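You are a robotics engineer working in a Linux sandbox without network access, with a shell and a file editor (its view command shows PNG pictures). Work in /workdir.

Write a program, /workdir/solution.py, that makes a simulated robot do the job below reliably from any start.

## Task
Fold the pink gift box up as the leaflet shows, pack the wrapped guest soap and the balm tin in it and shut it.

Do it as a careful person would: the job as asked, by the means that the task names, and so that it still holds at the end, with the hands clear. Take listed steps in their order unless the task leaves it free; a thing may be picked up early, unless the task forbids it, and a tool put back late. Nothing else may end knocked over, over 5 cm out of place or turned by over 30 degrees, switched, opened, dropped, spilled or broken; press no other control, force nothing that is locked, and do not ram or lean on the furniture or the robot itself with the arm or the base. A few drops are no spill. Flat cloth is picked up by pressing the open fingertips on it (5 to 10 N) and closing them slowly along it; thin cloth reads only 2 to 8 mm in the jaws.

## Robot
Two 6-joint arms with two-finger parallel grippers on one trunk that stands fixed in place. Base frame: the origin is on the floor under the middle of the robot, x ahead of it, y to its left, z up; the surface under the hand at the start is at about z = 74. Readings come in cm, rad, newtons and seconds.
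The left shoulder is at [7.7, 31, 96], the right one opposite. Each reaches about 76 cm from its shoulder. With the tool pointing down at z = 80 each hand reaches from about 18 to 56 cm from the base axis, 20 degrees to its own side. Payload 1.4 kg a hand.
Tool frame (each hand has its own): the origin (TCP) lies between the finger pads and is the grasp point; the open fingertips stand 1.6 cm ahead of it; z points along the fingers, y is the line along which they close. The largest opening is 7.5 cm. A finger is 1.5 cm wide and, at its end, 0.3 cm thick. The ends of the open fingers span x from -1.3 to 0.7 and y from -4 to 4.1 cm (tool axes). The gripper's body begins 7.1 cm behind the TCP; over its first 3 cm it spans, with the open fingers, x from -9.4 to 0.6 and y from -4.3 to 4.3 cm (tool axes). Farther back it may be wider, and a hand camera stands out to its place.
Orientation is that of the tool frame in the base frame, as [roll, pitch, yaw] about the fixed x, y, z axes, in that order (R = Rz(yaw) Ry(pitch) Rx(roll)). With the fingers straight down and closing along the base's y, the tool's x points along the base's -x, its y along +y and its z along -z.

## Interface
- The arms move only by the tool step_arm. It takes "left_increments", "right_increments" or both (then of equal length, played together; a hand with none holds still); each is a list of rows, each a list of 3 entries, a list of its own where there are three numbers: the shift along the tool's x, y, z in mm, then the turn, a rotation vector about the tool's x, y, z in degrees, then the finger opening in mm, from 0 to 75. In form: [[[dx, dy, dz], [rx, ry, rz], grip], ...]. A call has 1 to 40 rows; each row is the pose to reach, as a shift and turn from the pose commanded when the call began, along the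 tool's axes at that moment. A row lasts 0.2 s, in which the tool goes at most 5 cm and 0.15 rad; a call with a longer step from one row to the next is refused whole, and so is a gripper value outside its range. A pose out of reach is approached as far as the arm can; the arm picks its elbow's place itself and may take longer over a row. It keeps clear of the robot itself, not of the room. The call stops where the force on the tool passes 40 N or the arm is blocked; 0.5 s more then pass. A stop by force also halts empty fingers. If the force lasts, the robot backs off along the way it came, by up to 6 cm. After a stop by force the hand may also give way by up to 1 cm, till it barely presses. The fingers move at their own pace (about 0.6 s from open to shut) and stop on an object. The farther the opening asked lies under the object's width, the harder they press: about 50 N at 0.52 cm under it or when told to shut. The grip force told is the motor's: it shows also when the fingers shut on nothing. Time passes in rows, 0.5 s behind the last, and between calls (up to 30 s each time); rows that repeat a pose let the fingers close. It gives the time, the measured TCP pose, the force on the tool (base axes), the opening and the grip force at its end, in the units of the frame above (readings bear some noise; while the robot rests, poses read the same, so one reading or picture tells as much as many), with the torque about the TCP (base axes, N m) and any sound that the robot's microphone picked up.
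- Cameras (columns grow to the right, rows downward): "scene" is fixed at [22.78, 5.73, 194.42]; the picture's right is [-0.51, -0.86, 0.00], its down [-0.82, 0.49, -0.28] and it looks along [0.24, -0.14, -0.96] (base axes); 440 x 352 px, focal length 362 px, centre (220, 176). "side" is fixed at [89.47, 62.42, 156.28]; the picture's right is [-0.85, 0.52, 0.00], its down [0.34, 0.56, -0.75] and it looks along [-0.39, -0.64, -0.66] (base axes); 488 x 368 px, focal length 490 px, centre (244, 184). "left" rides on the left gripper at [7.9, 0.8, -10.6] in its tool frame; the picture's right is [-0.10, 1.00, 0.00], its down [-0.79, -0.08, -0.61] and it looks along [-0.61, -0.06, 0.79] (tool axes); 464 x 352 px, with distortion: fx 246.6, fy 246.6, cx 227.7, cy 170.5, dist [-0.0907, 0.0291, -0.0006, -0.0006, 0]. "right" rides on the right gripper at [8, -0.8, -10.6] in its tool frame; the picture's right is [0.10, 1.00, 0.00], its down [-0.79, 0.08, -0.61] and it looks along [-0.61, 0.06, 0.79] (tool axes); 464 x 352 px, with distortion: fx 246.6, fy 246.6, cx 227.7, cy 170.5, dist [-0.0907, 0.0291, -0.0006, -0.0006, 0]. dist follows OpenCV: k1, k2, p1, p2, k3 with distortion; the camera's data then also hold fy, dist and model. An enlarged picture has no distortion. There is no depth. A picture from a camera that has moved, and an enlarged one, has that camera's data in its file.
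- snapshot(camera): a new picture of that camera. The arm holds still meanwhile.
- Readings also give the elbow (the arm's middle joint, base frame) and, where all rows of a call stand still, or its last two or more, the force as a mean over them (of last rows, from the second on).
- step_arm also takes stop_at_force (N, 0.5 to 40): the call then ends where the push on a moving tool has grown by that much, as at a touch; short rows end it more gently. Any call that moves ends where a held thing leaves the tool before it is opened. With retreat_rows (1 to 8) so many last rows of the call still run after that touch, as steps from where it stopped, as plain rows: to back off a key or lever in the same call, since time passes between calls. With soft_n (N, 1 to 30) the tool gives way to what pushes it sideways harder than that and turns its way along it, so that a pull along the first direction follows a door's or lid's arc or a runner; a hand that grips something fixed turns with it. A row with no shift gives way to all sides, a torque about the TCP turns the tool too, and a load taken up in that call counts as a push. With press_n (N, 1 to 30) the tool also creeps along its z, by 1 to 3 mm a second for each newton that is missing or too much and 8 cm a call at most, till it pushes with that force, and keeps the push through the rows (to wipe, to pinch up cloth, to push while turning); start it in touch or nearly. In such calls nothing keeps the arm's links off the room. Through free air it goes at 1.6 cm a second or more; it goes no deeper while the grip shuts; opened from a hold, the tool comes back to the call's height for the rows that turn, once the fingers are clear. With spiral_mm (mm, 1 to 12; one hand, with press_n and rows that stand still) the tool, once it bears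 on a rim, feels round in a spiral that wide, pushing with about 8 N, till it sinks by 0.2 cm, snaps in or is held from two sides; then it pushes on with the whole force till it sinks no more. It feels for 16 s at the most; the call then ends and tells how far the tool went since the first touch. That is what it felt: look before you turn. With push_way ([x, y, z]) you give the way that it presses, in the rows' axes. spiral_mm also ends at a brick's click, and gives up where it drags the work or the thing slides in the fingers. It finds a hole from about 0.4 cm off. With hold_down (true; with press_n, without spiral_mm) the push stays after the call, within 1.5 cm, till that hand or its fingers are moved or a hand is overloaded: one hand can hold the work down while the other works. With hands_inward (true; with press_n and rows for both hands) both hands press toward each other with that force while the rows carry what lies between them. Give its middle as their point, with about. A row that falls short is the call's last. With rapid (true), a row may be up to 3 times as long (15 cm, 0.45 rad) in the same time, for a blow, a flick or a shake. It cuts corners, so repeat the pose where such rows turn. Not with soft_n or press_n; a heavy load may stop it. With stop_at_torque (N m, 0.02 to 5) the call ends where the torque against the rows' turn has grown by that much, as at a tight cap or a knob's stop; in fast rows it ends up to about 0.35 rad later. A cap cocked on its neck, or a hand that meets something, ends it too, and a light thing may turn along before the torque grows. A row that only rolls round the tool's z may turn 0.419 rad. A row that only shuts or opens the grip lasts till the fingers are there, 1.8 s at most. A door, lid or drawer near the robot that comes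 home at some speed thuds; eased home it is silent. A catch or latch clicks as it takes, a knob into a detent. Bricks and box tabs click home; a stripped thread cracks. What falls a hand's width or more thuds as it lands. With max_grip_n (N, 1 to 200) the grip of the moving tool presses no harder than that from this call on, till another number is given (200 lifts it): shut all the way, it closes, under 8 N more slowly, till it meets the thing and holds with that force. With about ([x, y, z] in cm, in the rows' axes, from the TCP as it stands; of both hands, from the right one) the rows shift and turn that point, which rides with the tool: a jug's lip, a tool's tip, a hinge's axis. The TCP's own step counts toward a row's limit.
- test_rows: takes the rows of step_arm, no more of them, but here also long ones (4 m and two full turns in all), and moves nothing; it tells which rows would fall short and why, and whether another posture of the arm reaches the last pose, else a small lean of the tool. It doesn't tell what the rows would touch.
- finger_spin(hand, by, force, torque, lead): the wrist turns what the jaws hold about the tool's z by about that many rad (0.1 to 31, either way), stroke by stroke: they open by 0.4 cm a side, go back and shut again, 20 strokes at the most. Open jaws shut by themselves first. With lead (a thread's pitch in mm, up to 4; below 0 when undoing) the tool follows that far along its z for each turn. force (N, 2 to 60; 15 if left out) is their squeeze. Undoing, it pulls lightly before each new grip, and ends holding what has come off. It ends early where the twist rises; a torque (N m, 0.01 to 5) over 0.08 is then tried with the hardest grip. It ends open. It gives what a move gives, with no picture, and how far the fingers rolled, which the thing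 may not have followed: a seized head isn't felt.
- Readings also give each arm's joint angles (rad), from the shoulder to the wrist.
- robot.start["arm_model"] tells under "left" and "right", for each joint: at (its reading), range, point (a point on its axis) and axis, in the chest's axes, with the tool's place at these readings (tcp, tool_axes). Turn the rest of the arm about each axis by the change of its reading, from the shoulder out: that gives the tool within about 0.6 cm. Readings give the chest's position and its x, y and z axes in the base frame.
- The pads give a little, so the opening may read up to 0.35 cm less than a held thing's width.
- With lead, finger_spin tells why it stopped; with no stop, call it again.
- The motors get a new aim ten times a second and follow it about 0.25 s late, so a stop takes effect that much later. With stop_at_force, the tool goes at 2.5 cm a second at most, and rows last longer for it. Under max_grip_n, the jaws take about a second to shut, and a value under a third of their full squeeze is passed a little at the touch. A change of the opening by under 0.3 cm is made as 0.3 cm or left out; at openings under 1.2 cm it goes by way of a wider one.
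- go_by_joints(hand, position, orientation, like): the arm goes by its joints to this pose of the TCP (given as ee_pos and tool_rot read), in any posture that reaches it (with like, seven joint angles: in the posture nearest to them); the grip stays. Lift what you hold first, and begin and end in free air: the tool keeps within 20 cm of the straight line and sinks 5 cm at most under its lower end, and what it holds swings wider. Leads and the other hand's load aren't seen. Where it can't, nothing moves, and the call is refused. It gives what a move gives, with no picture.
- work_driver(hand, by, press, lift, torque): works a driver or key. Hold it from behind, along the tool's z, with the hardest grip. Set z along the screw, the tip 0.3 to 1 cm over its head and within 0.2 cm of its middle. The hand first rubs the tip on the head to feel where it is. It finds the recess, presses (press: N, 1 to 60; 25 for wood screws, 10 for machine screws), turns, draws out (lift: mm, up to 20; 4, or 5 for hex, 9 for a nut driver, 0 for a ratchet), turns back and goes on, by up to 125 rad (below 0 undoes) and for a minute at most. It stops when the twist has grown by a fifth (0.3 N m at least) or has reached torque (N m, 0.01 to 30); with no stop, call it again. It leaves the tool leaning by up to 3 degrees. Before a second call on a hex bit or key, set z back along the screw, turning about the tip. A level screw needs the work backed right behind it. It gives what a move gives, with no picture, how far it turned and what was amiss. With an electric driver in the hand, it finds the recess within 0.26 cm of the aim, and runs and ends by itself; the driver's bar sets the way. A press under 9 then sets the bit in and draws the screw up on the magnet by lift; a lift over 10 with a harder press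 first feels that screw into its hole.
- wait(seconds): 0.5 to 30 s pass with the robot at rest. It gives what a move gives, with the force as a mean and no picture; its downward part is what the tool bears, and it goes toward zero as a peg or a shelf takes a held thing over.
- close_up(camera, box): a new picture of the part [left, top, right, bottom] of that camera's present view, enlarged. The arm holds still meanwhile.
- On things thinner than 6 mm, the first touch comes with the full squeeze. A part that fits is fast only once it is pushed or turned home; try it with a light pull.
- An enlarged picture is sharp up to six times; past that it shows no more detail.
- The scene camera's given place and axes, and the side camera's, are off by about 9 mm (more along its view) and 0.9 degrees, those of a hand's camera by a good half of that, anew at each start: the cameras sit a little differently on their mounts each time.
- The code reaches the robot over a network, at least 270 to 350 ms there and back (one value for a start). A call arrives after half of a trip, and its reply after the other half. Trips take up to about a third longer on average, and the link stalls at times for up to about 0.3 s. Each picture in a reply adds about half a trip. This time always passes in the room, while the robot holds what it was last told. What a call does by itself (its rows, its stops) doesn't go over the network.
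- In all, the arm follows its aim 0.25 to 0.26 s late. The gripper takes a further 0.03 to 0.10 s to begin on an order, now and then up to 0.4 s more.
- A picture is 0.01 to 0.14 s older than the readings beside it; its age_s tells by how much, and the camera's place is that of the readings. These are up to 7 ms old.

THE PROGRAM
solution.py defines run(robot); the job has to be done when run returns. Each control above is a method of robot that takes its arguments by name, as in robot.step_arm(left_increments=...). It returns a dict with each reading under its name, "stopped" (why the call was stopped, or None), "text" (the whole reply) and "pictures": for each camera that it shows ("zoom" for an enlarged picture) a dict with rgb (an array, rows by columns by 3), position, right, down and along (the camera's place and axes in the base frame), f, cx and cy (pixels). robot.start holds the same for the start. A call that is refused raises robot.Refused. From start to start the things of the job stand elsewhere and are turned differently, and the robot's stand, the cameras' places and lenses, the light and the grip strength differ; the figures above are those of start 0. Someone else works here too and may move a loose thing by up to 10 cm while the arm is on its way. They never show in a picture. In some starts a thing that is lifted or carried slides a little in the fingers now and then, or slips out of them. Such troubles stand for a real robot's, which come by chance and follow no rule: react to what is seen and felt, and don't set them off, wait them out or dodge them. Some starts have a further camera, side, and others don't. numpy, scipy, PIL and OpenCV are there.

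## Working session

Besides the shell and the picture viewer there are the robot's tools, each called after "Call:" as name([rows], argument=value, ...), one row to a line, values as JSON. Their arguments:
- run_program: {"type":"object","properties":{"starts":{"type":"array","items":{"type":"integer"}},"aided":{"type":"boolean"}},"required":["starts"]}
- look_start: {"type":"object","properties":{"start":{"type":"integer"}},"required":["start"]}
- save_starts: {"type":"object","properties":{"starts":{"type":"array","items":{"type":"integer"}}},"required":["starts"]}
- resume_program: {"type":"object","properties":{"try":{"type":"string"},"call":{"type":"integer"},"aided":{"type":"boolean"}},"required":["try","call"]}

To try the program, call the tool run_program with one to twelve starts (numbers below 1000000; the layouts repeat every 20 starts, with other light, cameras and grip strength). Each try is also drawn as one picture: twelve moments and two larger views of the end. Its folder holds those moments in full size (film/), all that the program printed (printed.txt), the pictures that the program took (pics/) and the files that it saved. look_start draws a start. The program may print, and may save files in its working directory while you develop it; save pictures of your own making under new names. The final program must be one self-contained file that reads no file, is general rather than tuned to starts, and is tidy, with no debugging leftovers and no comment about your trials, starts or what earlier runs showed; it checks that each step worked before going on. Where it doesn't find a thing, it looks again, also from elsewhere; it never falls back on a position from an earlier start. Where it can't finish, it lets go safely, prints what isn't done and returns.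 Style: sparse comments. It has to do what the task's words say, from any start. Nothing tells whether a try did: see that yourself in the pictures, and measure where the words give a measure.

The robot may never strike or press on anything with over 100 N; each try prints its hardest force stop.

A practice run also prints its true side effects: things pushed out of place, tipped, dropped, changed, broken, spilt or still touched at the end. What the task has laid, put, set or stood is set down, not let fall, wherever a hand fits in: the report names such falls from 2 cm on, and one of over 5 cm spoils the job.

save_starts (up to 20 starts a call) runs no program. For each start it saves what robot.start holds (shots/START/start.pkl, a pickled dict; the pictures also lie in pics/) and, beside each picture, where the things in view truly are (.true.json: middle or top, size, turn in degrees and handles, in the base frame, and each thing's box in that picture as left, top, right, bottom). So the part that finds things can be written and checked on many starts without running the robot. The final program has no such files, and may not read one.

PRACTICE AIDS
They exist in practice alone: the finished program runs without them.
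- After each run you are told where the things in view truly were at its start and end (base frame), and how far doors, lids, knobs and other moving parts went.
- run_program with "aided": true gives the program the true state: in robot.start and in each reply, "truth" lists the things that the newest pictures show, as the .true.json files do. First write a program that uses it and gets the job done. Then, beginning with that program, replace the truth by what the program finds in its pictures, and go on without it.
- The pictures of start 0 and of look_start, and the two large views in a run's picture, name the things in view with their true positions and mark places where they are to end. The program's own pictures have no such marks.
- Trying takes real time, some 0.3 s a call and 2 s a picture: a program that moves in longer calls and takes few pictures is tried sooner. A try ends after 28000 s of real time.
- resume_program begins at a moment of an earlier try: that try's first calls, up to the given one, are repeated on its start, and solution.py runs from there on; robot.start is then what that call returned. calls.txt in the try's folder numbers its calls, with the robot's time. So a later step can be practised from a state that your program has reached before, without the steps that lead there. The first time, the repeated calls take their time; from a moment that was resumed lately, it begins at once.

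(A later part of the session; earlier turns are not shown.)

```bash
cd /workdir && cat src/10_geom.py src/20_box.py src/40_arm.py
```

```text
import cv2
import numpy as np
from numpy.linalg import inv, norm
from scipy.optimize import least_squares
from scipy.spatial.transform import Rotation

TABLE = 74.0
DOWN = np.diag([-1.0, 1, -1])


class Trouble(Exception):
    """A step could not be done."""


# ---------------------------------------------------------------- geometry

def rmat(w):
    return Rotation.from_rotvec(w).as_matrix()


def rvec(R):
    return Rotation.from_matrix(R).as_rotvec()


def rx(a):
    return rmat(np.radians([a, 0, 0]))


def ry(a):
    return rmat(np.radians([0, a, 0]))


def rz(a):
    return rmat(np.radians([0, 0, a]))


def sin(a):
    return np.sin(np.radians(a))


def cos(a):
    return np.cos(np.radians(a))


def wrap(a):
    return (a + 180) % 360 - 180


def pose(R=np.eye(3), p=(0, 0, 0)):
    T = np.eye(4)
    T[:3, :3], T[:3, 3] = R, p
    return T


def shift(x=0, y=0, z=0):
    return pose(p=(x, y, z))


def nudge(x):
    return pose(rmat(x[3:6]), x[:3])


def twist(T):
    return np.r_[T[:3, 3], rvec(T[:3, :3])]


def about(point, R):
    return pose(R, point - R @ point)


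def apply(T, points):
    return np.asarray(points) @ T[:3, :3].T + T[:3, 3]


def blend(A, B, t):
    R = A[:3, :3] @ rmat(t * rvec(A[:3, :3].T @ B[:3, :3]))
    return pose(R, (1 - t) * A[:3, 3] + t * B[:3, 3])


def cuboid(xs, ys, zs):
    return np.array([(x, y, z) for x in xs for y in ys for z in zs], float)


# ---------------------------------------------------------------- the box
# Box axes: u toward the lid, v to the left, z up. A state holds the floor's
# x, y and yaw and, under each panel's name, the fold of its crease in degrees.

CARD = 0.3
SIDES = {1: 'L', -1: 'R'}


def make_panels():
    """Each panel's parent, a point on its crease, the crease's axis and its outline in the flat blank."""
    def flip(points, su, sv):
        return [(su * u, sv * v) for u, v in points]

    ear = [(5.95, 8.5), (5.95, 13.25), (6.4, 13.65), (10.7, 13.65), (12.15, 11.1), (12.25, 8.5)]
    wing = [(12.6, 7.7), (12.85, 8.8), (13.5, 10.1), (14.5, 11.4), (15.8, 12.55), (17.3, 13.55),
            (20.5, 13.55), (22.5, 7.7)]
    outer = [(-5.78, 8.82), (5.78, 8.82), (5.78, 15.63), (-5.78, 15.63)]
    top = [(-5.35, 15.63), (5.35, 15.63), (5.35, 16.32), (-5.35, 16.32)]
    inner = [(-5.35, 16.32), (5.35, 16.32), (5.1, 23.0), (-5.1, 23.0)]
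    corner = [(27.4 + 2 * sin(a), 5.3 + 2 * cos(a)) for a in (0, 30, 60, 90)]
    notch = [(-12.45 + 1.05 * sin(a), 1.05 * cos(a)) for a in (0, 45, 90, 135, 180)]
    panels = {
        'floor': (None, (0, 0), (1, 0), [(-5.65, -8.82), (5.65, -8.82), (5.65, 8.82), (-5.65, 8.82)]),
        'front': ('floor', (-5.65, 0), (0, 1), [(-5.65, -8.5), (-5.65, 8.5), (-12.45, 8.5), *notch, (-12.45, -8.5)]),
        'back': ('floor', (5.65, 0), (0, -1), [(5.65, -8.5), (5.65, 8.5), (12.45, 8.5), (12.45, -8.5)]),
        'lid': ('back', (12.45, 0), (0, -1), [(12.45, -7.75), (12.45, 7.75), (23.3, 7.75), (23.3, -7.75)]),
        'tuck': ('lid', (23.3, 0), (0, -1), [(23.3, -7.3), (23.3, 7.3), *corner, *flip(corner, 1, -1)[::-1]])}
    for k, side in SIDES.items():
        panels['front ear' + side] = ('front', (0, 8.5 * k), (k, 0), flip(ear, -1, k))
        panels['back ear' + side] = ('back', (0, 8.5 * k), (k, 0), flip(ear, 1, k))
        panels['wing' + side] = ('lid', (0, 7.7 * k), (k, 0), flip(wing, 1, k))
        panels['outer' + side] = ('floor', (0, 8.82 * k), (k, 0), flip(outer, 1, k))
        panels['top' + side] = ('outer' + side, (0, 15.63 * k), (k, 0), flip(top, 1, k))
        panels['inner' + side] = ('top' + side, (0, 16.32 * k), (k, 0), flip(inner, 1, k))
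    return panels


PANELS = make_panels()
NAMES = list(PANELS)
OUTLINES = [np.c_[p[3], np.zeros(len(p[3]))] for p in PANELS.values()]


def box_axes(state):
    return pose(rz(state['yaw']), (state['x'], state['y'], TABLE))


def panel_frames(state):
    """For each panel, the map from the flat blank to the base frame."""
    frames = {None: box_axes(state) @ shift(z=CARD / 2)}
    for name, (parent, pivot, axis, _) in PANELS.items():
        R = rmat(np.array([*axis, 0.0]) * np.radians(state.get(name, 0)))
        frames[name] = frames[parent] @ about(np.array([*pivot, 0.0]), R)
    return np.array([frames[name] for name in NAMES])


def panel_corners(state):
    return [apply(T, outline) for T, outline in zip(panel_frames(state), OUTLINES)]


def make_rim(spacing=0.5):
    """Points along all outlines and slots: their panels, places and outward normals."""
    rows = []
    for i, outline in enumerate(OUTLINES):
        poly = outline[:, :2]
        after = np.roll(poly, -1, 0)
        turn = np.sign(np.sum(poly[:, 0] * after[:, 1] - poly[:, 1] * after[:, 0]))
        for a, b in zip(poly, after):
            t = (b - a) / norm(b - a)
            n = max(1, int(norm(b - a) / spacing))
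            rows += [[i, *(a + (k + 0.5) / n * (b - a)), turn * t[1], -turn * t[0]] for k in range(n)]
    for u in (-2.93, 2.93):
        for v in (-8.17, 8.17):
            for du in (-0.7, -0.35, 0, 0.35, 0.7):
                rows += [[0, u + du, v + 0.23, 0, -1], [0, u + du, v - 0.23, 0, 1]]
            rows += [[0, u + 1.17, v, -1, 0], [0, u - 1.17, v, 1, 0]]
    rows = np.array(rows)
    return rows[:, 0].astype(int), rows[:, 1:3], rows[:, 3:5]


def half_planes(outline):
    hull = cv2.convexHull(np.float32(outline[:, :2]))[:, 0].astype(float)
    t = np.roll(hull, -1, 0) - hull
    n = np.c_[t[:, 1], -t[:, 0]] / norm(t, axis=1)[:, None]
    n *= np.sign(np.sum(n * (hull - hull.mean(0)), 1))[:, None]
    return n, np.sum(n * hull, 1)


RIM_PANEL, RIM_UV, RIM_OUT = make_rim()
BOUNDS = [half_planes(outline) for outline in OUTLINES]


# ---------------------------------------------------------------- the arms
# A hand's pose is that of the tool's axes at the middle of the fingertips.

TIP = shift(z=1.6)
BEAM = cuboid((-6, 16), (-43, 43), (82, 89.3))
SHOULDER = cuboid((0, 12), (25, 35), (89, 103))
BALL = cuboid((-1, 0, 1), (-1, 0, 1), (-1, 0, 1))
BALL = BALL[BALL.any(1)] / norm(BALL[BALL.any(1)], axis=1)[:, None]

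# Errors of an arm: joint zeros, sag under weight, base shift and tilt, camera shift and turn.
USUAL_ERROR = np.r_[np.zeros(6), 0.001, 0.001, 0.005, 0.011, np.zeros(11)]
ERROR_SPREAD = np.r_[[0.02] * 6, 0.003, 0.003, 0.01, 0.01, [0.4] * 3, [0.005] * 2, [0.8] * 3, [0.012] * 3]
JOINT_STIFFNESS = np.array([80, 80, 80, 10, 10, 10.0])


class Step:
    """A hand's pose, its opening in cm (None: as before), and the force and torque (N cm) that it should exert."""

    def __init__(self, pose, grip=None, force=(0, 0, 0), torque=(0, 0, 0)):
        self.pose, self.grip, self.force, self.torque = pose, grip, np.array(force, float), np.array(torque, float)

    def toward(self, other, t):
        return Step(blend(self.pose, other.pose, t), self.grip + t * (other.grip - self.grip),
                    self.force + t * (other.force - self.force), self.torque + t * (other.torque - self.torque))

    def push(self, force, point):
        """The same step with a further force, exerted at that point."""
        return Step(self.pose, self.grip, self.force + force, self.torque + np.cross(point - self.pose[:3, 3], force))

    def placed(self, T):
        return Step(T @ self.pose, self.grip, T[:3, :3] @ self.force, T[:3, :3] @ self.torque)


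def hand_hulls(width):
    """Convex parts of a hand in its own axes: fingers, body, motor, stalk and camera."""
    parts = []
    for k in (-1, 1):
        rings = [cuboid((x, 0.6), (k * width / 2, k * (width / 2 + thick)), (z,))
                 for z, x, thick in ((0, -0.6, 0.3), (-5, -3.8, 1.6), (-8.7, -8.5, 2.2))]
        parts += [np.r_[rings[0], rings[1]], np.r_[rings[1], rings[2]]]
    return parts + [cuboid((-9.4, 0.6), (-4.3, 4.3), (-8.7, -12)), cuboid((-8, -0.8), (-3.6, 3.6), (-12, -19)),
                    cuboid((0, 8), (-1.3, 1.3), (-11.5, -14)), cuboid((6.5, 11), (-2.6, 2.6), (-11, -15.5))]


class Arm:
    """An arm's kinematics, its errors, its readings and the pose it was last told."""

    def __init__(self, start, name):
        self.name, self.side = name, 1 if name == 'left' else -1
        model = start['arm_model'][name]
        chest = pose(np.array(start['chest axes']).T, start['chest position'])
        self.live = [i for i, axis in enumerate(model['axis']) if any(axis)]
        self.zero, self.range = np.array(model['at'])[self.live], np.array(model['range'])[self.live]
        self.points = apply(chest, np.array(model['point'])[self.live])
        axes = np.array(model['axis'])[self.live] @ chest[:3, :3].T
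        self.axes = axes / norm(axes, axis=1)[:, None]
        self.home = chest @ pose(Rotation.from_matrix(np.array(model['tool_axes']).T).as_matrix(), model['tcp'])
        T, p, _ = self.chain(np.radians([0, 0, 90, 0, 90, 0]))
        self.shoulder, self.offset = np.r_[p[0, :2], p[1, 2]], p[1, 0] - p[0, 0]
        self.upper, self.fore, self.neck = norm(p[2] - p[1]), norm(p[3] - p[2]), p[4, 0] - p[3, 0]
        self.crook = np.arctan2(p[3, 2] - p[2, 2], p[3, 0] - p[2, 0])
        self.wrist = apply(inv(T @ TIP), p[3] + (self.neck, 0, 0))
        self.error = USUAL_ERROR.copy()
        self.note(start)
        self.mount = inv(self.read) @ camera_pose(start['pictures'][name])
        self.aim, self.step = self.read, Step(self.now(), self.width)

    def note(self, reply):
        self.q = np.array(reply[self.name + '_joint angles'])[self.live]
        self.read = pose(Rotation.from_euler('xyz', reply[self.name + '_tool_rot']).as_matrix(),
                         reply[self.name + '_ee_pos'])
        self.width, self.force = reply[self.name + '_width'], np.array(reply[self.name + '_wrist_force'])

    def chain(self, q):
        """The tool's pose and each joint's point and axis."""
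        T, points, axes = np.eye(4), [], []
        for point, axis, R in zip(self.points, self.axes, rmat(self.axes * (q - self.zero)[:, None])):
            points.append(apply(T, point))
            axes.append(T[:3, :3] @ axis)
            T = T @ about(point, R)
        return T @ self.home, np.array(points), np.array(axes)

    def joints(self, poses):
        """Joint angles for hand poses, and the room left to the limits in rad (below 0: out of reach)."""
        R = poses[..., :3, :3]
        w = poses[..., :3, 3] + R @ self.wrist - self.shoulder
        swing = np.arctan2(w[..., 1], w[..., 0])
        c, s = np.cos(swing)[..., None], np.sin(swing)[..., None]
        ahead, aside = c * R[..., 0, :] + s * R[..., 1, :], c * R[..., 1, :] - s * R[..., 0, :]
        pitch = np.arctan2(-R[..., 2, 2], ahead[..., 2])
        pitch = np.where(pitch < -np.pi / 2, pitch + 2 * np.pi, pitch)
        r = np.hypot(w[..., 0], w[..., 1]) - self.offset - self.neck * np.cos(pitch)
        z = w[..., 2] + self.neck * np.sin(pitch)
        span = np.hypot(r, z)
        bend = np.arccos(np.clip((span ** 2 - self.upper ** 2 - self.fore ** 2) / (2 * self.upper * self.fore), -1, 1))
        lean = np.arctan2(r, z) - np.arctan2(self.fore * np.sin(bend), self.upper + self.fore * np.cos(bend))
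        q = np.stack([-self.side * swing, lean, bend + self.crook, pitch - lean - bend - self.crook + np.pi / 2,
                      np.pi / 2 + self.side * np.arcsin(np.clip(aside[..., 2], -1, 1)),
                      self.side * np.arctan2(-aside[..., 0], aside[..., 1])], -1)
        room = np.minimum(q - self.range[:, 0], self.range[:, 1] - q).min(-1)
        return q, np.minimum(room, (self.upper + self.fore - 0.5 - span) / 10)

    def loads(self, q):
        """Rough torques of the arm's own weight on its four middle joints."""
        T, p, axes = self.chain(q)
        centres = np.array([(p[1] + p[2]) / 2, (p[2] + p[3]) / 2, p[4], p[5], apply(T, (-4.35, 0, -9))])
        weights = np.outer([1.3, 1.0, 0.45, 0.4, 0.7], (0, 0, -0.0981))
        return np.array([np.cross(centres[j - 1:] - p[j], weights[j - 1:]).sum(0) @ axes[j] for j in range(1, 5)])

    def base(self, error):
        return shift(*error[10:13]) @ about(self.shoulder, rmat([*error[13:15], 0]))

    def true_tool(self, q, error, loads=None):
        loads = self.loads(q) if loads is None else loads
        return self.base(error) @ self.chain(q + error[:6] + np.r_[0, error[6:10] * loads, 0])[0]

    def now(self):
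        """Where the hand truly is."""
        return self.true_tool(self.q, self.error) @ inv(self.chain(self.q)[0]) @ self.read @ TIP

    def camera(self):
        return self.now() @ inv(TIP) @ self.mount @ nudge(self.error[15:])

    def order(self, step):
        """The tool pose to command so that the hand truly comes to the step's pose, pushing with its force."""
        q = self.joints(inv(self.base(self.error)) @ step.pose)[0]
        q = q - self.error[:6] - np.r_[0, self.error[6:10] * self.loads(q), 0]
        _, points, axes = self.chain(q)
        give = (np.cross(axes, step.pose[:3, 3] - points) @ step.force + axes @ step.torque) / 100 / JOINT_STIFFNESS
        return self.chain(q + give)[0] @ inv(self.true_tool(q, self.error)) @ step.pose @ inv(TIP)

    def forget_aim(self):
        self.aim, self.step = self.read, Step(self.now(), self.step.grip)

    def hulls(self, own_view=False):
        T = self.now()
        parts = [apply(T, part) for part in hand_hulls(self.width)]
        if own_view:
            return parts[:5]
        p = self.chain(self.q)[1]
        p = [p[1], p[2], p[3], apply(T, self.wrist)]
        return parts + [np.r_[a + 5.5 * BALL, b + 5.5 * BALL] for a, b in zip(p, p[1:])]
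```

```bash
cd /workdir && cat src/30_vision.py src/50_rig.py src/60_bench.py dev.py
```

```text
# ---------------------------------------------------------------- pictures

def sample(image, px):
    px = np.float32(px)
    return cv2.remap(image, px[..., 0], px[..., 1], cv2.INTER_LINEAR, borderMode=cv2.BORDER_REPLICATE)


def camera_pose(picture):
    R = np.array([picture['right'], picture['down'], picture['along']]).T
    return pose(Rotation.from_matrix(R).as_matrix(), picture['position'])


class View:
    """A picture with its camera's pose T, its pinkness and the parts that the robot hides."""

    def __init__(self, picture, T):
        self.rgb, self.T = picture['rgb'], T
        self.h, self.w = self.rgb.shape[:2]
        self.f, self.dist = picture['f'], picture.get('dist')
        self.centre = np.array([picture['cx'], picture['cy']]) - 0.5
        R, G, B = cv2.split(cv2.GaussianBlur(self.rgb.astype(np.float32), (0, 0), 0.8) + 8)
        gate = np.clip((np.log(B / G) + 0.3) / 0.15, 0, 1) * np.clip((0.95 - np.log(R / G)) / 0.2, 0, 1)
        self.pink = np.maximum(R + B - 2 * G, 0) * gate
        self.card = (np.log(R / G) > 0.2) & (gate > 0.5) & (R > B) & (self.pink > 15)
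        self.hidden = np.zeros((self.h, self.w), np.uint8)

    def depth(self, points):
        return (points - self.T[:3, 3]) @ self.T[:3, 2]

    def project(self, points, T=None):
        T = self.T if T is None else T
        Q = (points - T[:3, 3]) @ T[:3, :3]
        x, y = (Q[..., i] / np.maximum(Q[..., 2], 0.5) for i in (0, 1))
        if self.dist is not None:
            k1, k2, p1, p2 = self.dist[:4]
            r2 = np.minimum(x * x + y * y, 2.5)
            k = 1 + k1 * r2 + k2 * r2 * r2
            x, y = (x * k + 2 * p1 * x * y + p2 * (r2 + 2 * x * x),
                    y * k + 2 * p2 * x * y + p1 * (r2 + 2 * y * y))
        return np.stack([x, y], -1) * self.f + self.centre

    def shows(self, points, border=3):
        px = self.project(points)
        ok = (self.depth(points) > 3) & (px > border).all(-1) & (px < np.array([self.w, self.h]) - border - 1).all(-1)
        ok[ok] = self.hidden[px[ok][:, 1].astype(int), px[ok][:, 0].astype(int)] == 0
        return ok

    def on_plane(self, px, z):
        xy = (np.asarray(px, float).reshape(-1, 2) - self.centre) / self.f
        if self.dist is not None:
            xy = cv2.undistortPoints(xy[:, None], np.eye(3), np.array(self.dist))[:, 0]
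        rays = np.c_[xy, np.ones(len(xy))] @ self.T[:3, :3].T
        return self.T[:3, 3] + rays * ((z - self.T[2, 3]) / rays[:, 2])[:, None]

    def hide(self, hulls, grow=4):
        for points in hulls:
            points = points[self.depth(points) > 1.5]
            if len(points) > 2:
                hull = cv2.convexHull(np.clip(self.project(points), -5000, 5000).astype(np.int32))
                cv2.fillConvexPoly(self.hidden, hull, 1)
                cv2.polylines(self.hidden, [hull], True, 1, 2 * grow)


class TableMap:
    """A grid over the table; rows run along x and columns along y."""

    def __init__(self, cell, z=TABLE):
        self.cell, self.origin = cell, np.array([-15.0, -85.0])
        X, Y = np.meshgrid(np.arange(-15, 100, cell), np.arange(-85, 70, cell), indexing='ij')
        self.points = np.stack([X, Y, np.full_like(X, z)], -1)

    def pixels(self, points):
        return ((np.asarray(points)[..., :2] - self.origin) / self.cell)[..., ::-1]

    def draw(self, view, image):
        return sample(image, view.project(self.points))


def find_blank(view, near=None):
    """The place of the flat blank that fits the card seen best, and how much of it shows as card."""
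    grid = TableMap(0.6, TABLE + CARD)
    seen = view.shows(grid.points)
    evidence = (grid.draw(view, np.float32(view.card)) * 2 - 1) * seen
    allowed = np.ones_like(seen) if near is None else norm(grid.points[..., :2] - (near['x'], near['y']), axis=-1) < 8
    best = (-np.inf, None)
    for yaw in np.arange(-180, 180, 3) if near is None else near['yaw'] + np.arange(-10, 11, 2):
        shape = np.zeros((105, 105), np.float32)
        for corners in panel_corners({'x': 0, 'y': 0, 'yaw': yaw}):
            cv2.fillPoly(shape, [np.int32(np.round(corners[:, 1::-1] / grid.cell + 52))], 1)
        score = np.where(allowed, cv2.filter2D(evidence, -1, shape, borderType=cv2.BORDER_CONSTANT), -np.inf)
        at = np.unravel_index(np.argmax(score), score.shape)
        if score[at] / shape.sum() > best[0]:
            best = (score[at] / shape.sum(), {'x': grid.points[at][0], 'y': grid.points[at][1], 'yaw': float(yaw)})
    return best[1], best[0]


def ray_hits(frames, eye, points):
    """The part of the way from the eye to each point at which each panel is met."""
    hits = np.full((len(frames), len(points)), np.inf)
    for i, (T, (normals, limits)) in enumerate(zip(frames, BOUNDS)):
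        e, d = (eye - T[:3, 3]) @ T[:3, :3], (points - eye) @ T[:3, :3]
        t = (np.sign(e[2]) * CARD / 2 - e[2]) / np.where(abs(d[:, 2]) < 1e-9, 1e-9, d[:, 2])
        inside = ((e[:2] + t[:, None] * d[:, :2]) @ normals.T < limits + 0.03).all(1) & (t > 0)
        hits[i, inside] = t[inside]
    return hits


def place_points(frames, panel, local):
    return np.einsum('nij,nj->ni', frames[panel, :3, :3], local) + frames[panel, :3, 3]


class Rim:
    """The card's edges that a view should show, matched to the edges found up to reach pixels off."""

    def __init__(self, view, state, reach):
        self.view = view
        frames, eye = panel_frames(state), view.T[:3, 3]
        facing = np.sign(np.einsum('ij,ij->i', eye - frames[:, :3, 3], frames[:, :3, 2]))
        local = np.c_[RIM_UV, facing[RIM_PANEL] * CARD / 2]
        P = place_points(frames, RIM_PANEL, local)
        out = np.einsum('nij,nj->ni', frames[RIM_PANEL, :3, :2], RIM_OUT)
        px = view.project(P)
        along = view.project(P + 0.05 * np.cross(frames[RIM_PANEL, :3, 2], out)) - px
        normal = np.c_[along[:, 1], -along[:, 0]] / (norm(along, axis=1)[:, None] + 1e-9)
        breadth = np.sum(normal * (view.project(P + 0.05 * out) - px), 1) * 20
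        normal *= np.sign(breadth)[:, None]
        ok = view.shows(P) & (abs(breadth) * view.depth(P) > 0.15 * view.f)
        distance = norm(P - eye, axis=1)
        hits = ray_hits(frames, eye, P - 0.1 * out)
        hits[RIM_PANEL, np.arange(len(P))] = np.inf
        ok &= (hits.min(0) - 1) * distance > -0.25
        hits = ray_hits(frames, eye, P + 0.4 * out)
        hits[0, (RIM_PANEL == 0) & (abs(RIM_UV) < (5, 8.5)).all(1)] = np.inf
        ok &= (hits.min(0) - 1) * distance > 0.8
        self.panel, self.local, self.px, self.normal = RIM_PANEL[ok], local[ok], px[ok], normal[ok]
        self.seen, self.weight = self.px, np.zeros(0)
        if ok.any():
            self.match(reach)

    def match(self, reach):
        steps = np.arange(-reach - 2, reach + 3)
        px = self.px[:, None] + steps[None, :, None] * self.normal[:, None]
        m, hidden = sample(self.view.pink, px), sample(self.view.hidden, px) > 0
        drop = m[:, 1:-3] - m[:, 3:-1] + 0.5 * (m[:, :-4] - m[:, 4:])
        drop /= 1.5 * np.maximum(m[:, :-4], m[:, 1:-3]) + 20
        drop[hidden[:, 4:] | hidden[:, :-4]] = 0
        steps = steps[2:-2]
        k = np.clip(np.argmax(drop * (1 - 0.4 * (steps / reach) ** 2), 1), 1, len(steps) - 2)
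        a, b, c = (drop[np.arange(len(k)), k + j] for j in (-1, 0, 1))
        offset = steps[k] + np.clip(0.5 * (a - c) / np.minimum(a - 2 * b + c, -1e-6), -1, 1)
        self.seen = self.px + offset[:, None] * self.normal
        self.weight = np.clip((b - 0.1) / 0.25, 0, 1)

    def error(self, frames, T=None):
        px = self.view.project(place_points(frames, self.panel, self.local), T)
        return np.sum((px - self.seen) * self.normal, 1)


def robust_fit(error, weight, x, sigma, scale, rounds=2):
    """Fits x, held toward zero by sigma; returns x and its information matrix."""
    for _ in range(rounds):
        e = error(x)
        J = np.stack([(error(x + 1e-3 * s * d) - e) / (1e-3 * s) for s, d in zip(sigma, np.eye(len(x)))], 1)
        step = np.zeros(len(x))
        for _ in range(4):
            w = weight / (1 + ((e + J @ step) / scale) ** 2) ** 2 / (2 * scale) ** 2
            H = J.T @ (J * w[:, None]) + np.diag(sigma ** -2.0)
            step = -np.linalg.solve(H, J.T @ (w * e) + x / sigma ** 2)
        x = x + step
    return x, H


def locate_camera(view, state):
    """Moves the view's camera till the box fits; returns the pose's information matrix, or None."""
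    start, frames, x = view.T, panel_frames(state), np.zeros(6)
    for reach in (24, 14, 8, 4, 3):
        rim = Rim(view, state, reach)
        if len(rim.weight) < 80:
            return None
        x, H = robust_fit(lambda x: rim.error(frames, start @ nudge(x)), rim.weight, x,
                          np.repeat([1.5, 0.05], 3), reach / 3)
        view.T = start @ nudge(x)
    return H if np.mean((rim.weight > 0.3) & (abs(rim.error(frames)) < 2)) > 0.65 else None


def fingertip_ray(picture):
    """Where the one dark finger in an enlarged picture ends, on the camera's unit plane."""
    f, level = picture['f'], cv2.GaussianBlur(picture['rgb'].max(2), (0, 0), 1.0)
    quarter = len(level) // 4
    dark = level < 0.6 * np.percentile(level[-quarter:], 5) + 0.4 * np.median(level[:quarter])
    n, labels, stats, _ = cv2.connectedComponentsWithStats(
        cv2.morphologyEx(np.uint8(dark), cv2.MORPH_OPEN, np.ones((5, 5))))
    if n < 2:
        return None
    rows, cols = np.nonzero(labels == 1 + np.argmax(stats[1:, 4]))
    end = rows < rows.min() + 0.01 * f
    return np.array([cols[end].mean() + 0.5 - picture['cx'], rows[end].mean() - 0.006 * f + 0.5 - picture['cy']]) / f


def hand_points(width):
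    parts = hand_hulls(width)
    return np.concatenate([np.unique((p[:, None] + p[None]).reshape(-1, 3) / 2, axis=0) for p in parts])


HAND = hand_points(7.5)


def beam_gap(poses):
    """The room between hands at these poses and the beam or the shoulders on it."""
    points = np.einsum('...ij,nj->...ni', poses[..., :3, :3], HAND) + poses[..., None, :3, 3]
    points[..., 1] = abs(points[..., 1])
    return np.min([norm(np.maximum(0, np.maximum(block.min(0) - points, points - block.max(0))), axis=-1).min(-1)
                   for block in (BEAM, SHOULDER)], 0)


def row_count(A, B, pace, turn):
    way = twist(inv(A) @ B)
    return max(norm(way[:3]) / pace, np.degrees(norm(way[3:])) / turn)


def lowest(T):
    return apply(T, HAND)[:, 2].min() - TABLE


class Rig:
    """Moves the arms and takes pictures, allowing for the errors of arms and cameras."""

    def __init__(self, robot):
        self.robot = robot
        self.left, self.right = self.arms = Arm(robot.start, 'left'), Arm(robot.start, 'right')
        scene = robot.start['pictures']['scene']
        self.scene_picture, self.scene_pose = scene, camera_pose(scene)
        self.heard = ''

    def other(self, arm):
        return self.right if arm is self.left else self.left

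    def play(self, rows, free=False, **options):
        """Runs a row of steps with each arm; False if the motion was cut short."""
        orders = {arm: [(arm.aim, arm.step.grip)] for arm in rows}
        for i in range(max(len(steps) for steps in rows.values())):
            steps = {arm: r[min(i, len(r) - 1)] for arm, r in rows.items()}
            ends = {arm: (orders[arm][-1][0], arm.order(step)) for arm, step in steps.items()}
            count = int(max(row_count(*e, 4.7, 8.2) for e in ends.values())) + 1
            for arm, step in steps.items():
                orders[arm] += [(blend(*ends[arm], (n + 1) / count), step.grip) for n in range(count)]
                arm.step = step
        for first in range(1, len(orders[arm]), 40):
            arguments = dict(options)
            for arm, all_rows in orders.items():
                part = all_rows[first:first + 40]
                ways = [(twist(inv(arm.aim) @ T), grip) for T, grip in part]
                arguments[arm.name + '_increments'] = [
                    [(10 * w[:3]).tolist(), np.degrees(w[3:]).tolist(), float(np.clip(10 * grip, 0, 75))]
                    for w, grip in ways]
                arm.aim = part[-1][0]
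            reply = self.robot.step_arm(**arguments)
            self.heard += reply['text']
            for arm in self.arms:
                arm.note(reply)
            if reply['stopped'] or 'out of reach' in reply['text']:
                for arm in orders:
                    arm.forget_aim()
                return False
        for arm in orders if free else ():
            arm.aim = blend(arm.aim, arm.read, 0.6)
        return True

    def move(self, paths, pace=2.0, turn=6.0, hold=1, **options):
        """Takes each hand through its steps on straight lines, in time with the other hand."""
        rows = {arm: [arm.step] for arm in paths}
        for i in range(max(len(path) for path in paths.values())):
            legs = {}
            for arm, path in paths.items():
                a, b = rows[arm][-1], path[min(i, len(path) - 1)]
                legs[arm] = a, Step(b.pose, a.grip if b.grip is None else b.grip, b.force, b.torque)
            count = int(max(max(row_count(a.pose, b.pose, pace, turn), norm(a.force - b.force) / 2.5)
                            for a, b in legs.values())) + 1
            for arm, (a, b) in legs.items():
                rows[arm] += [a.toward(b, (n + 1) / count) for n in range(count)]
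        return self.play({arm: r[1:] + r[-1:] * hold for arm, r in rows.items()}, **options)

    def route(self, arm, goal, clear):
        """Poses that lead through the air to the goal, with the hand that high over the table on the way."""
        def raised(T, height):
            best = T
            for rise in np.arange(1, height - lowest(T) + 1):
                for back in range(12):
                    inward = (arm.shoulder - T[:3, 3]) * (1, 1, 0)
                    higher = shift(*(inward / norm(inward) * back + (0, 0, rise))) @ T
                    if arm.joints(higher)[1] > 0.02:
                        best = higher
                        break
            return best

        start = arm.step.pose
        for height in np.arange(clear, 36, 3):
            a, b = raised(start, height), raised(goal, height)
            qa, qb = arm.joints(a)[0], arm.joints(b)[0]
            across = [arm.chain(qa + t * (qb - qa))[0] @ TIP for t in np.linspace(0, 1, 9)[1:-1]]
            ends = min(beam_gap(start), beam_gap(goal), 2.5)
            if beam_gap(np.array(across)).min() >= ends and min(map(lowest, across)) > clear - 2:
                break
        return [a, *across, b, goal]

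    def travel(self, goals, clear=10.0):
        """Brings each hand to its step by way of the given height."""
        for _ in range(2):
            rows = {}
            for arm, goal in goals.items():
                poses = [arm.step.pose, *self.route(arm, goal.pose, clear)]
                time = np.cumsum([0] + [row_count(A, B, 3.8, 7) + 1e-6 for A, B in zip(poses, poses[1:])])
                marks = np.interp(np.linspace(0, time[-1], int(time[-1]) + 2)[1:-1], time, np.arange(len(time)))
                rows[arm] = [Step(blend(poses[int(m)], poses[int(m) + 1], m % 1), goal.grip if m > 1 else arm.step.grip)
                             for m in marks] + [goal] * 3
            if self.play(rows, free=True):
                return
        raise Trouble('an arm could not get where it was sent')

    def look(self, arm):
        view = View(self.robot.snapshot(camera=arm.name)['pictures'][arm.name], arm.camera())
        view.hide(arm.hulls(own_view=True) + self.other(arm).hulls() + [BEAM])
        return view

    def look_down(self, centre=None, size=50.0):
        """A view from the scene camera, enlarged to that size around a point."""
        if centre is None:
            picture = self.robot.snapshot(camera='scene')['pictures']['scene']
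        else:
            whole = View(self.scene_picture, self.scene_pose)
            frame = np.array([whole.w, whole.h])
            half = frame / 2 * min(1, whole.f * size / whole.depth(centre) / whole.h)
            middle = np.clip(whole.project(np.asarray(centre)), half, frame - half)
            picture = self.robot.close_up(camera='scene', box=[*map(float, middle - half), *map(float, middle + half)])
            picture = picture['pictures']['zoom']
        view = View(picture, self.scene_pose)
        view.hide(self.left.hulls() + self.right.hulls() + [BEAM], 2)
        return view

    def rest_pose(self, arm):
        return Step(pose(rz(-20 * arm.side) @ DOWN, (27, 50 * arm.side, TABLE + 24)), 7.5)

    def rest(self, *arms, clear=10.0):
        self.travel({arm: self.rest_pose(arm) for arm in arms or self.arms}, clear)


class Calibration:
    """Learns the errors of both arms and all cameras from pictures of the flat blank and of the fingertips."""

    def __init__(self, rig):
        self.rig, self.sights, self.tips = rig, [], []
        self.scene_start = camera_pose(rig.scene_picture)

    def run(self):
        rig = self.rig
        self.blank, score = find_blank(rig.look_down())
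        if score < 0.4:
            raise Trouble('the flat box was not found')
        centre = apply(box_axes(self.blank), (4, 0, 0))
        if not self.sight(None, rig.look_down(centre, 56)):
            raise Trouble('the flat box was not seen clearly')
        for arm in rig.right, rig.left:
            good = 0
            for goal in self.viewpoints(arm, centre):
                rig.travel({arm: Step(goal, 7.5)}, 7)
                if self.sight(arm, rig.look(arm)):
                    good += 1
                    if good == 1:
                        self.see_fingers(arm, goal)
                    if good < 3:
                        self.solve()
            rig.rest(arm)
            if good < 4:
                raise Trouble('the %s camera did not see the flat box' % arm.name)
        return self.solve()

    def viewpoints(self, arm, centre):
        goals, k = [], -arm.side
        for yaw, tilt, lean, distance in ((10, 10, 0, 32), (0, 0, 20, 27), (0, 40, 10, 25), (45, 15, -10, 25),
                                          (90, 5, 10, 27), (90, 30, 15, 28), (60, 35, 20, 27)):
            R = rx(k * tilt) @ ry(-lean) @ rz(k * yaw) @ DOWN
            eye = pose(R) @ inv(TIP) @ arm.mount
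            T = pose(R, centre - eye[:3, 3] - distance * eye[:3, 2])
            T = shift(z=max(0, 6 - lowest(T))) @ T
            moves = cuboid(range(-16, 17, 2), range(-24, 25, 2), range(0, 13, 3))
            poses = np.array([shift(*m) @ T for m in moves[np.argsort(norm(moves, axis=1))]])
            poses = poses[arm.joints(poses)[1] > 0.12]
            goals += [P for P in poses[:200] if beam_gap(P) > 3.5][:1]
        return goals

    def sight(self, arm, view):
        seen, _ = find_blank(view, self.blank)
        if sum(a is arm for a, *_ in self.sights) >= 2:
            seen = self.blank
        H = locate_camera(view, seen)
        if H is not None:
            spread = inv(H) / 4 + np.diag([0.03] * 3 + [0.001] * 3) ** 2
            posture = (arm.q, arm.loads(arm.q)) if arm else None
            self.sights.append((arm, posture, inv(view.T) @ box_axes(seen), np.linalg.cholesky(inv(spread)).T))
        return H is not None

    def see_fingers(self, arm, goal):
        for grip, box, k in (7.5, [110, 110, 200, 190], -1), (7.5, [255, 110, 345, 190], 1), (0, [185, 110, 275, 190], 0):
            if grip != arm.step.grip:
                self.rig.move({arm: [Step(goal, grip)]}, hold=4)
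            ray = fingertip_ray(self.rig.robot.close_up(camera=arm.name, box=box)['pictures']['zoom'])
            if ray is not None:
                self.tips.append((arm, (0.6, k * (arm.width / 2 + 0.13), 1.4), ray))

    def solve(self):
        """Fits all errors at once; returns the blank's place."""
        arms, blank = self.rig.arms, self.blank
        spread = np.r_[ERROR_SPREAD, ERROR_SPREAD, [1.0] * 3, [0.016] * 3, 10, 10, 10]

        def unpack(x):
            x = x * spread
            return (dict(zip(arms, x[:42].reshape(2, 21) + USUAL_ERROR)), self.scene_start @ nudge(x[42:48]),
                    {key: blank[key] + d for key, d in zip(('x', 'y', 'yaw'), x[48:])})

        def misfit(x):
            errors, scene, state = unpack(x)
            to_box, parts = inv(box_axes(state)), [x]
            for arm, posture, box_seen, weight in self.sights:
                eye = scene
                if arm:
                    eye = arm.true_tool(posture[0], errors[arm], posture[1]) @ arm.mount @ nudge(errors[arm][15:])
                parts.append(weight @ twist(box_seen @ to_box @ eye))
            for arm, tip, ray in self.tips:
                p = apply(inv(arm.mount @ nudge(errors[arm][15:])), tip)
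                parts.append((p[:2] / p[2] - ray) / 0.002)
            return np.concatenate(parts)

        fit = least_squares(misfit, np.zeros(len(spread)), method='lm', max_nfev=4 * len(spread), diff_step=None)
        errors, self.rig.scene_pose, self.blank = unpack(fit.x)
        for arm in arms:
            arm.error = errors[arm]
        self.misfit = np.sqrt(np.mean(fit.fun ** 2))
        return self.blank


# ---------------------------------------------------------------- where to work
# A plan is a list of phases; a phase gives each hand's steps in the box's axes.

def placed(step, B):
    return Step(B @ step.pose, step.grip, B[:3, :3] @ step.force)


def plan_poses(plan):
    poses = {}
    for phase in plan:
        for arm, steps in phase.items():
            poses.setdefault(arm, []).extend(step.pose for step in steps)
    return {arm: np.array(p) for arm, p in poses.items()}


def flat_pose(B):
    return {'x': B[0, 3], 'y': B[1, 3], 'yaw': np.degrees(np.arctan2(B[1, 0], B[0, 0]))}


STATIONS = cuboid(range(22, 57, 2), range(-44, 17, 2), range(-130, 71, 10))
STATION_AXES = np.array([box_axes({'x': x, 'y': y, 'yaw': yaw}) for x, y, yaw in STATIONS])


def joint_room(poses, B):
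    return np.min([arm.joints(B[..., None, :, :] @ p)[1].min(-1) for arm, p in poses.items()], 0)


# ---- development harness (not part of the final program)
import pickle, os, sys, time
np.set_printoptions(precision=2, suppress=True, linewidth=170)
class Spy:
    def __init__(s, robot):
        s._r = robot; s.start = robot.start; s.Refused = robot.Refused; s.n = 0; s.T = {}; s.log = []; s.clock = 0; s.seen(robot.start)
    def seen(s, r):
        for t in r.get('truth', []) or []: s.T[t['name'].replace('pink gift box', 'box').strip()] = dict(t, n=s.n)
        s.clock = r.get('clock', s.clock)
    def __getattr__(s, name):
        def f(**kw):
            r = getattr(s._r, name)(**kw); s.n += 1; s.seen(r); s.last = r
            if name in ('step_arm', 'wait'):
                for l in r['text'].split('\n'):
                    if l.strip() and not l.startswith(('clock', 'left_', 'right_', 'chest', 'right joints', 'left joints')): print(f'   [{s.n}] >>', l[:200])
            return r
        return f
    def angles(s):
        short = lambda k: k[4:].replace('left ', 'L').replace('right ', 'R').replace(' wall', '').replace('wall ', '').replace('front ear', 'fe').replace('back ear', 'be').replace('lid ', '').replace(' flap', '')
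        return ' '.join(f"{short(k)}={t['now']:.0f}" + ('?' if t['n'] < s.n - 1 else '') for k, t in s.T.items() if 'now' in t and abs(t['now']) > .7)
    def truth(s):
        b = s.T['box']; st = dict(x=b['centre'][0], y=b['centre'][1], yaw=wrap(b['yaw'] + 90))
        for k, t in s.T.items():
            if 'now' in t:
                w = k[4:].split(); side = {'left': 'L', 'right': 'R'}.get(w[0], '')
                if side: w = w[1:]
                nm = ' '.join(w[:2]) if 'ear' in w else 'top' if 'top' in w else 'wing' if 'wing' in w else 'tuck' if 'tuck' in w else w[0]
                if nm + side in PANELS: st[nm + side] = t['now']
        F = panel_frames(dict(st, x=0, y=0, yaw=0)); A = [0j]; B = [complex(*b['centre'][:2])]
        for k, i, c in (('lid', 'lid', (17.92, 0)), ('left inner wall', 'innerL', (0, 19.66)), ('right inner wall', 'innerR', (0, -19.66)), ('left outer wall', 'outerL', (0, 12.24)), ('right outer wall', 'outerR', (0, -12.24)), ('front wall', 'front', (-9.05, 0)), ('back wall', 'back', (9.05, 0))):
            t = s.T.get('box ' + k)
            if t and t['n'] == b['n'] and i in ('outerL', 'outerR', 'front', 'back'): A.append(complex(*apply(F[NAMES.index(i)], (*c, 0))[:2])); B.append(complex(*t['centre'][:2]))
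        if len(A) > 2:
            A = np.array(A); B = np.array(B); r = np.sum((B - B.mean()) * np.conj(A - A.mean())); st['yaw'] += np.clip(wrap(np.degrees(np.angle(r)) - st['yaw']), -.5, .5)
        return st
    def box(s):
        st = s.truth(); T = s.T['gauge']['T'] @ box_axes(st)
        return dict(st, x=T[0, 3], y=T[1, 3], yaw=np.degrees(np.arctan2(T[1, 0], T[0, 0])))
    def set_gauge(s, box): s.T['gauge'] = dict(T=box_axes(box) @ inv(box_axes(s.truth())))
def freeze(o):
    d = dict(o.__dict__); d.pop('robot', None); d.pop('rig', None); return d
def checkpoint(name, rig, **extra):
    arms = [dict(freeze(a), step=a.step.__dict__) for a in rig.arms]
    d = {k: v for k, v in freeze(rig).items() if k not in ('left', 'right', 'arms')}
    pickle.dump(dict(arms=arms, rig=d, extra=extra, n=rig.robot.n, T=rig.robot.T), open(f'ck_{name}.pkl', 'wb'))
    print(f'## checkpoint {name} call {rig.robot.n} t={rig.robot.clock:.0f}')
def restore(path, robot):
    c = pickle.load(open(path, 'rb')); rig = Rig.__new__(Rig); rig.__dict__.update(c['rig']); rig.robot = robot
    arms = []
    for d in c['arms']:
        a = Arm.__new__(Arm); a.__dict__.update(d); a.step = Step(**a.step); arms.append(a)
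    rig.left, rig.right = rig.arms = tuple(arms); robot.n = c['n']; robot.T = {**c['T'], **robot.T}
    return rig, c['extra']
def tipin(arm, state): return (inv(box_axes(state)) @ arm.now())[:3, 3]
def fmt(st): return ' '.join(f'{k}={v:.1f}' if k in ('x', 'y', 'yaw') else f'{k}={v:.0f}' for k, v in st.items() if abs(v) > .7)
```

```bash
cd /workdir && cat ex/e12.py ex/e15.py; cat mk.sh mont.py env.py; ls start0/pics; ls v | head -30
```

```text
def run(robot):
    robot=Spy(robot); rig,ex=restore('/workdir/runs/015_start4/ck_drag.pkl',robot)
    L,R=rig.arms; box=robot.box(); B=box_axes(box)
    H=B@shift(-5.65)@pose(rz(180))
    def S(x,z,tilt,y=-3,force=(0,0,0),grip=0,lean=0,flip=-1,H=H):
        return Step(H@pose(rx(flip*lean)@ry(tilt)@rz(90*flip)@DOWN,(x,y,z))@shift(y=flip*grip/2),grip,H[:3,:3]@force)
    def A(a,r,t,fr=0,ft=0,grip=5,lean=0,off=0): return S(r*cos(a)+off*sin(a),r*sin(a)-off*cos(a),t,force=fr*np.array([cos(a),0,sin(a)])+ft*np.array([-sin(a),0,cos(a)]),grip=grip,lean=lean)
    def show(t):
        r=robot.last; T,p,ax=L.chain(L.q); tip=(L.read@TIP@shift(y=L.width/2))[:3,3]
        tau=np.cross(ax,L.read[:3,3]-p)@L.force/100+ax@np.array(r['left_wrist_torque']); dq=L.joints(L.aim@TIP)[0]-L.joints(L.read@TIP)[0]
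        J=np.cross(ax,tip-p)/100; sg=np.array([.3,.5,.4,.07,.07,.07]); F=np.linalg.lstsq(J/sg[:,None],-tau/sg,rcond=None)[0]
        print(t,(inv(H)@L.now()@shift(y=L.width/2))[[0,2],3],robot.angles(),'tau',-tau,'Kdq',dq*JOINT_STIFFNESS,'F',H[:3,:3].T@F)
        if t=='in': print(L.q, H[:3,:3].T@J.T@(J/JOINT_STIFFNESS[:,None])@H[:3,:3]*100)
    hold=lambda z,f=0,h=0,x=-7.7: S(x,z,-50,y=-1,force=(h,0,-f))
    k=dict(grip=6)
    rig.travel({R:hold(2.5),L:S(8.3,2,8,**k)})
    rig.move({R:[hold(.3),hold(.3,16)],L:[S(8.3,.05,8,**k),S(8.3,.05,8,force=(0,0,-3),**k)]},pace=.7)
    rig.move({L:[S(7.8,.05,8,force=(-2,0,-3),**k),S(6.5,.05,8,force=(-7,0,-3),**k),S(6.5,.05,8,force=(-6,0,0),**k),S(6.5,.5,8,force=(-6,0,1.5),**k)],R:[hold(.3,16),hold(.3,16,1),hold(.3,16,2)]},pace=.5); show('nudge')
    rig.move({L:[S(6.8,.5,8,force=(0,0,1),**k),S(7.8,.5,10,**k),S(7.8,.05,14,force=(0,0,-4),**k)]},pace=.5); show('off'); print(robot.truth()['front'])
    rig.move({L:[S(7.4,.05,14,force=(-2,0,-4),**k),S(6.5,.05,14,force=(-8,0,-4),**k),S(6.4,.05,14,force=(-11,0,-2),**k)],R:[hold(.3,16),hold(.3,16,2),hold(.3,16,5)]},pace=.5); show('in')
    for a,r,t,fr,ft in ((14,6.4,16,-11,4.5),(30,6.4,22,-10,4.5),(45,6.2,30,-7,4.5),(65,5.6,38,-3,5),(90,5.2,45,-1,5.5)):
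        rig.move({L:[A(a,r,t,fr,ft,grip=6)],R:[hold(.3,16,(ft*sin(a)-fr*cos(a))/2)]},pace=.6); show(a)
    if robot.truth()['front']<20: return
    def push(a,rest,r=5.2): return A(a,r,np.interp(a,[20,90,130,175],[55,45,40,30]),0,.3*np.clip((a-rest)/(rest+5),0,1)/r*100,5,np.interp(a,[60,130],[0,14]),.1)
    for top in (130,150,165,175,182):
        rig.move({L:[push(a,top/2) for a in np.linspace(90,top,5)]},pace=1,hold=3); show(top)
        if top==182: robot.snapshot(camera='side')
        rig.move({L:[push(a,top/2) for a in np.linspace(top,top/2-20,6)]},pace=1,hold=3); show('  rest')
    checkpoint('up',rig,box=box)
    robot.wait(seconds=20); show('later')
    rig.move({L:[S(4,4,45,lean=5,grip=5),S(3,9,30,lean=10),S(-2,9,10,lean=20),S(-2,5,10,lean=20)]})
    for a in (70,50,30):
        rig.move({L:[A(b,5,5,0,-(90-b)/90*5,0,22,-.4) for b in np.linspace(90,a,4)]},pace=1,hold=3); show(a)
        rig.move({L:[A(b,5,5,0,0,0,22,-.4) for b in np.linspace(a,110,4)]},pace=1,hold=3); show('  rest')
def run(robot):
    robot=Spy(robot); rig,ex=restore('/workdir/runs/015_start4/ck_drag.pkl',robot)
    L,R=rig.arms; rig.rest(L); arm=R
    V=lambda x,z: np.array([x,0,z],float)
    for name,H0,D,flip,G,N,ft0 in (('tuck',shift(23.3),6.1,1,(14,30),22,4.3),('front',shift(-5.65,-4)@pose(rz(180)),6.8,-1,(22,),24,4.5),('wingL',shift(18.9,7.7)@pose(rz(90)),5.85,1,(14,26,38),16,3)):
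        box=robot.box(); H=box_axes(box)@H0
        def S(p,tilt,grip,lean=0,finger=0): return Step(pose(ry(tilt)@rx(flip*lean)@rz(90*flip)@DOWN,p)@shift(y=finger*flip*grip/2),grip)
        def go(steps,**k): return rig.move({arm:[s.placed(H) for s in steps]},**k)
        def show(t):
            T=inv(H)@arm.now(); print(t,T[:3,3],'tilt %.1f w %.2f'%(np.degrees(np.arctan2(-T[0,2],-T[2,2])),arm.width),'%.1f'%robot.truth()[name],robot.last['right_gripper_force'])
        rig.travel({arm:S(V(D+.7,2),8,7.5,0,1).placed(H)})
        a0=S(V(D+.7,.05),8,7.5,0,1); a1=S(V(D-.2,.05),8,7.5,0,1); a2=S(V(D-.2,.02),2.3,7.5,0,1)
        go([a0,a0.push(V(0,-1.5),V(D+1,0)),a1.push(V(-2,-1.5),V(D,0)),a2.push(V(-1,-3),V(D,0))],pace=.5); show('in')
        P=V(D-7.6,.3)
        def pry(a,grip,ft=None):
            n=V(-sin(a),cos(a)); E=V(D*cos(a)-.1,.15+D*sin(a))-.13*n; d=E-P
            s=S((P+E)/2,-np.degrees(np.arctan2(d[2],d[0])),grip)
            return s.push(V(0,-N),P).push((ft0*min(1,a/14) if ft is None else ft)*n,E)
        go([pry(0,7.5,-4)],pace=.5); show('press')
        w=7.15
        while True:
            rig.play({arm:[pry(0,w,-4).placed(H)]*2}); show('squeeze')
            if robot.last['right_gripper_force']>6 or w<6.4: break
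            w-=.32
        rows=[pry(a,w-.32*sum(a>=g for g in G)) for a in (2,6,10,14,18,22,26,30,34,38,42,46,46)]
        rig.play({arm:[s.placed(H) for s in rows]}); show(46); a=46
        s=pry(a,7.5); rig.play({arm:[Step(s.pose,7.5,(0,0,-3)).placed(H)]*3})
        go([Step(shift(1.5,0,2)@s.pose,7.5)]); show('free')
    checkpoint('pry',rig,box=box)
#!/bin/bash
# mk.sh [experiment]: build solution.py
if [ -z "$1" ]; then cat src/*.py > solution.py; else cat src/[1-8]*.py dev.py ex/$1.py > solution.py; fi
python -m py_compile solution.py
import sys,glob,cv2,numpy as np,os
def mont(files,out='v/a.png',cols=4,w=440):
    ims=[]
    for f in files:
        im=cv2.imread(f); h=int(w*0.78)
        k=min(w/im.shape[1],h/im.shape[0]); im=cv2.resize(im,None,fx=k,fy=k,interpolation=cv2.INTER_CUBIC if k>1 else cv2.INTER_AREA)
        t=np.zeros((h,w,3),np.uint8); t[:im.shape[0],:im.shape[1]]=im[:h,:w]
        cv2.putText(t,os.path.basename(f)[:-4],(3,14),0,.5,(0,255,255),1); ims.append(t)
    while len(ims)%cols: ims.append(ims[0]*0)
    cv2.imwrite(out,np.vstack([np.hstack(ims[i:i+cols]) for i in range(0,len(ims),cols)]))
if __name__=='__main__':
    run=sys.argv[1]
    run=sorted(glob.glob('runs/*'))[-1] if run=='-' else sorted(glob.glob(f'runs/{run}*'))[-1]
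    fs=[f for f in sorted(glob.glob(run+'/pics/*.png')) if not os.path.basename(f).startswith('000')]
    sel=sys.argv[2] if len(sys.argv)>2 else ':'
    fs=eval(f'fs[{sel}]') if ':' in sel else [fs[int(i)] for i in sel.split(',')]
    mont(fs,cols=int(sys.argv[3]) if len(sys.argv)>3 else 4,w=int(sys.argv[4]) if len(sys.argv)>4 else 400); print(run,len(fs))
import glob,pickle,json,time,re,os,sys
for f in sorted(glob.glob('/workdir/src/[1-8]*.py')): exec(open(f).read())
exec(open('/workdir/dbg.py').read()); exec(open('/workdir/dev.py').read())
S0=pickle.load(open('/workdir/shots/0/start.pkl','rb'))
000_left.json
000_left.png
000_right.json
000_right.png
000_scene.json
000_scene.png
000_side.json
000_side.png
a.png
b.png
scenes0.png
scenes1.png
```

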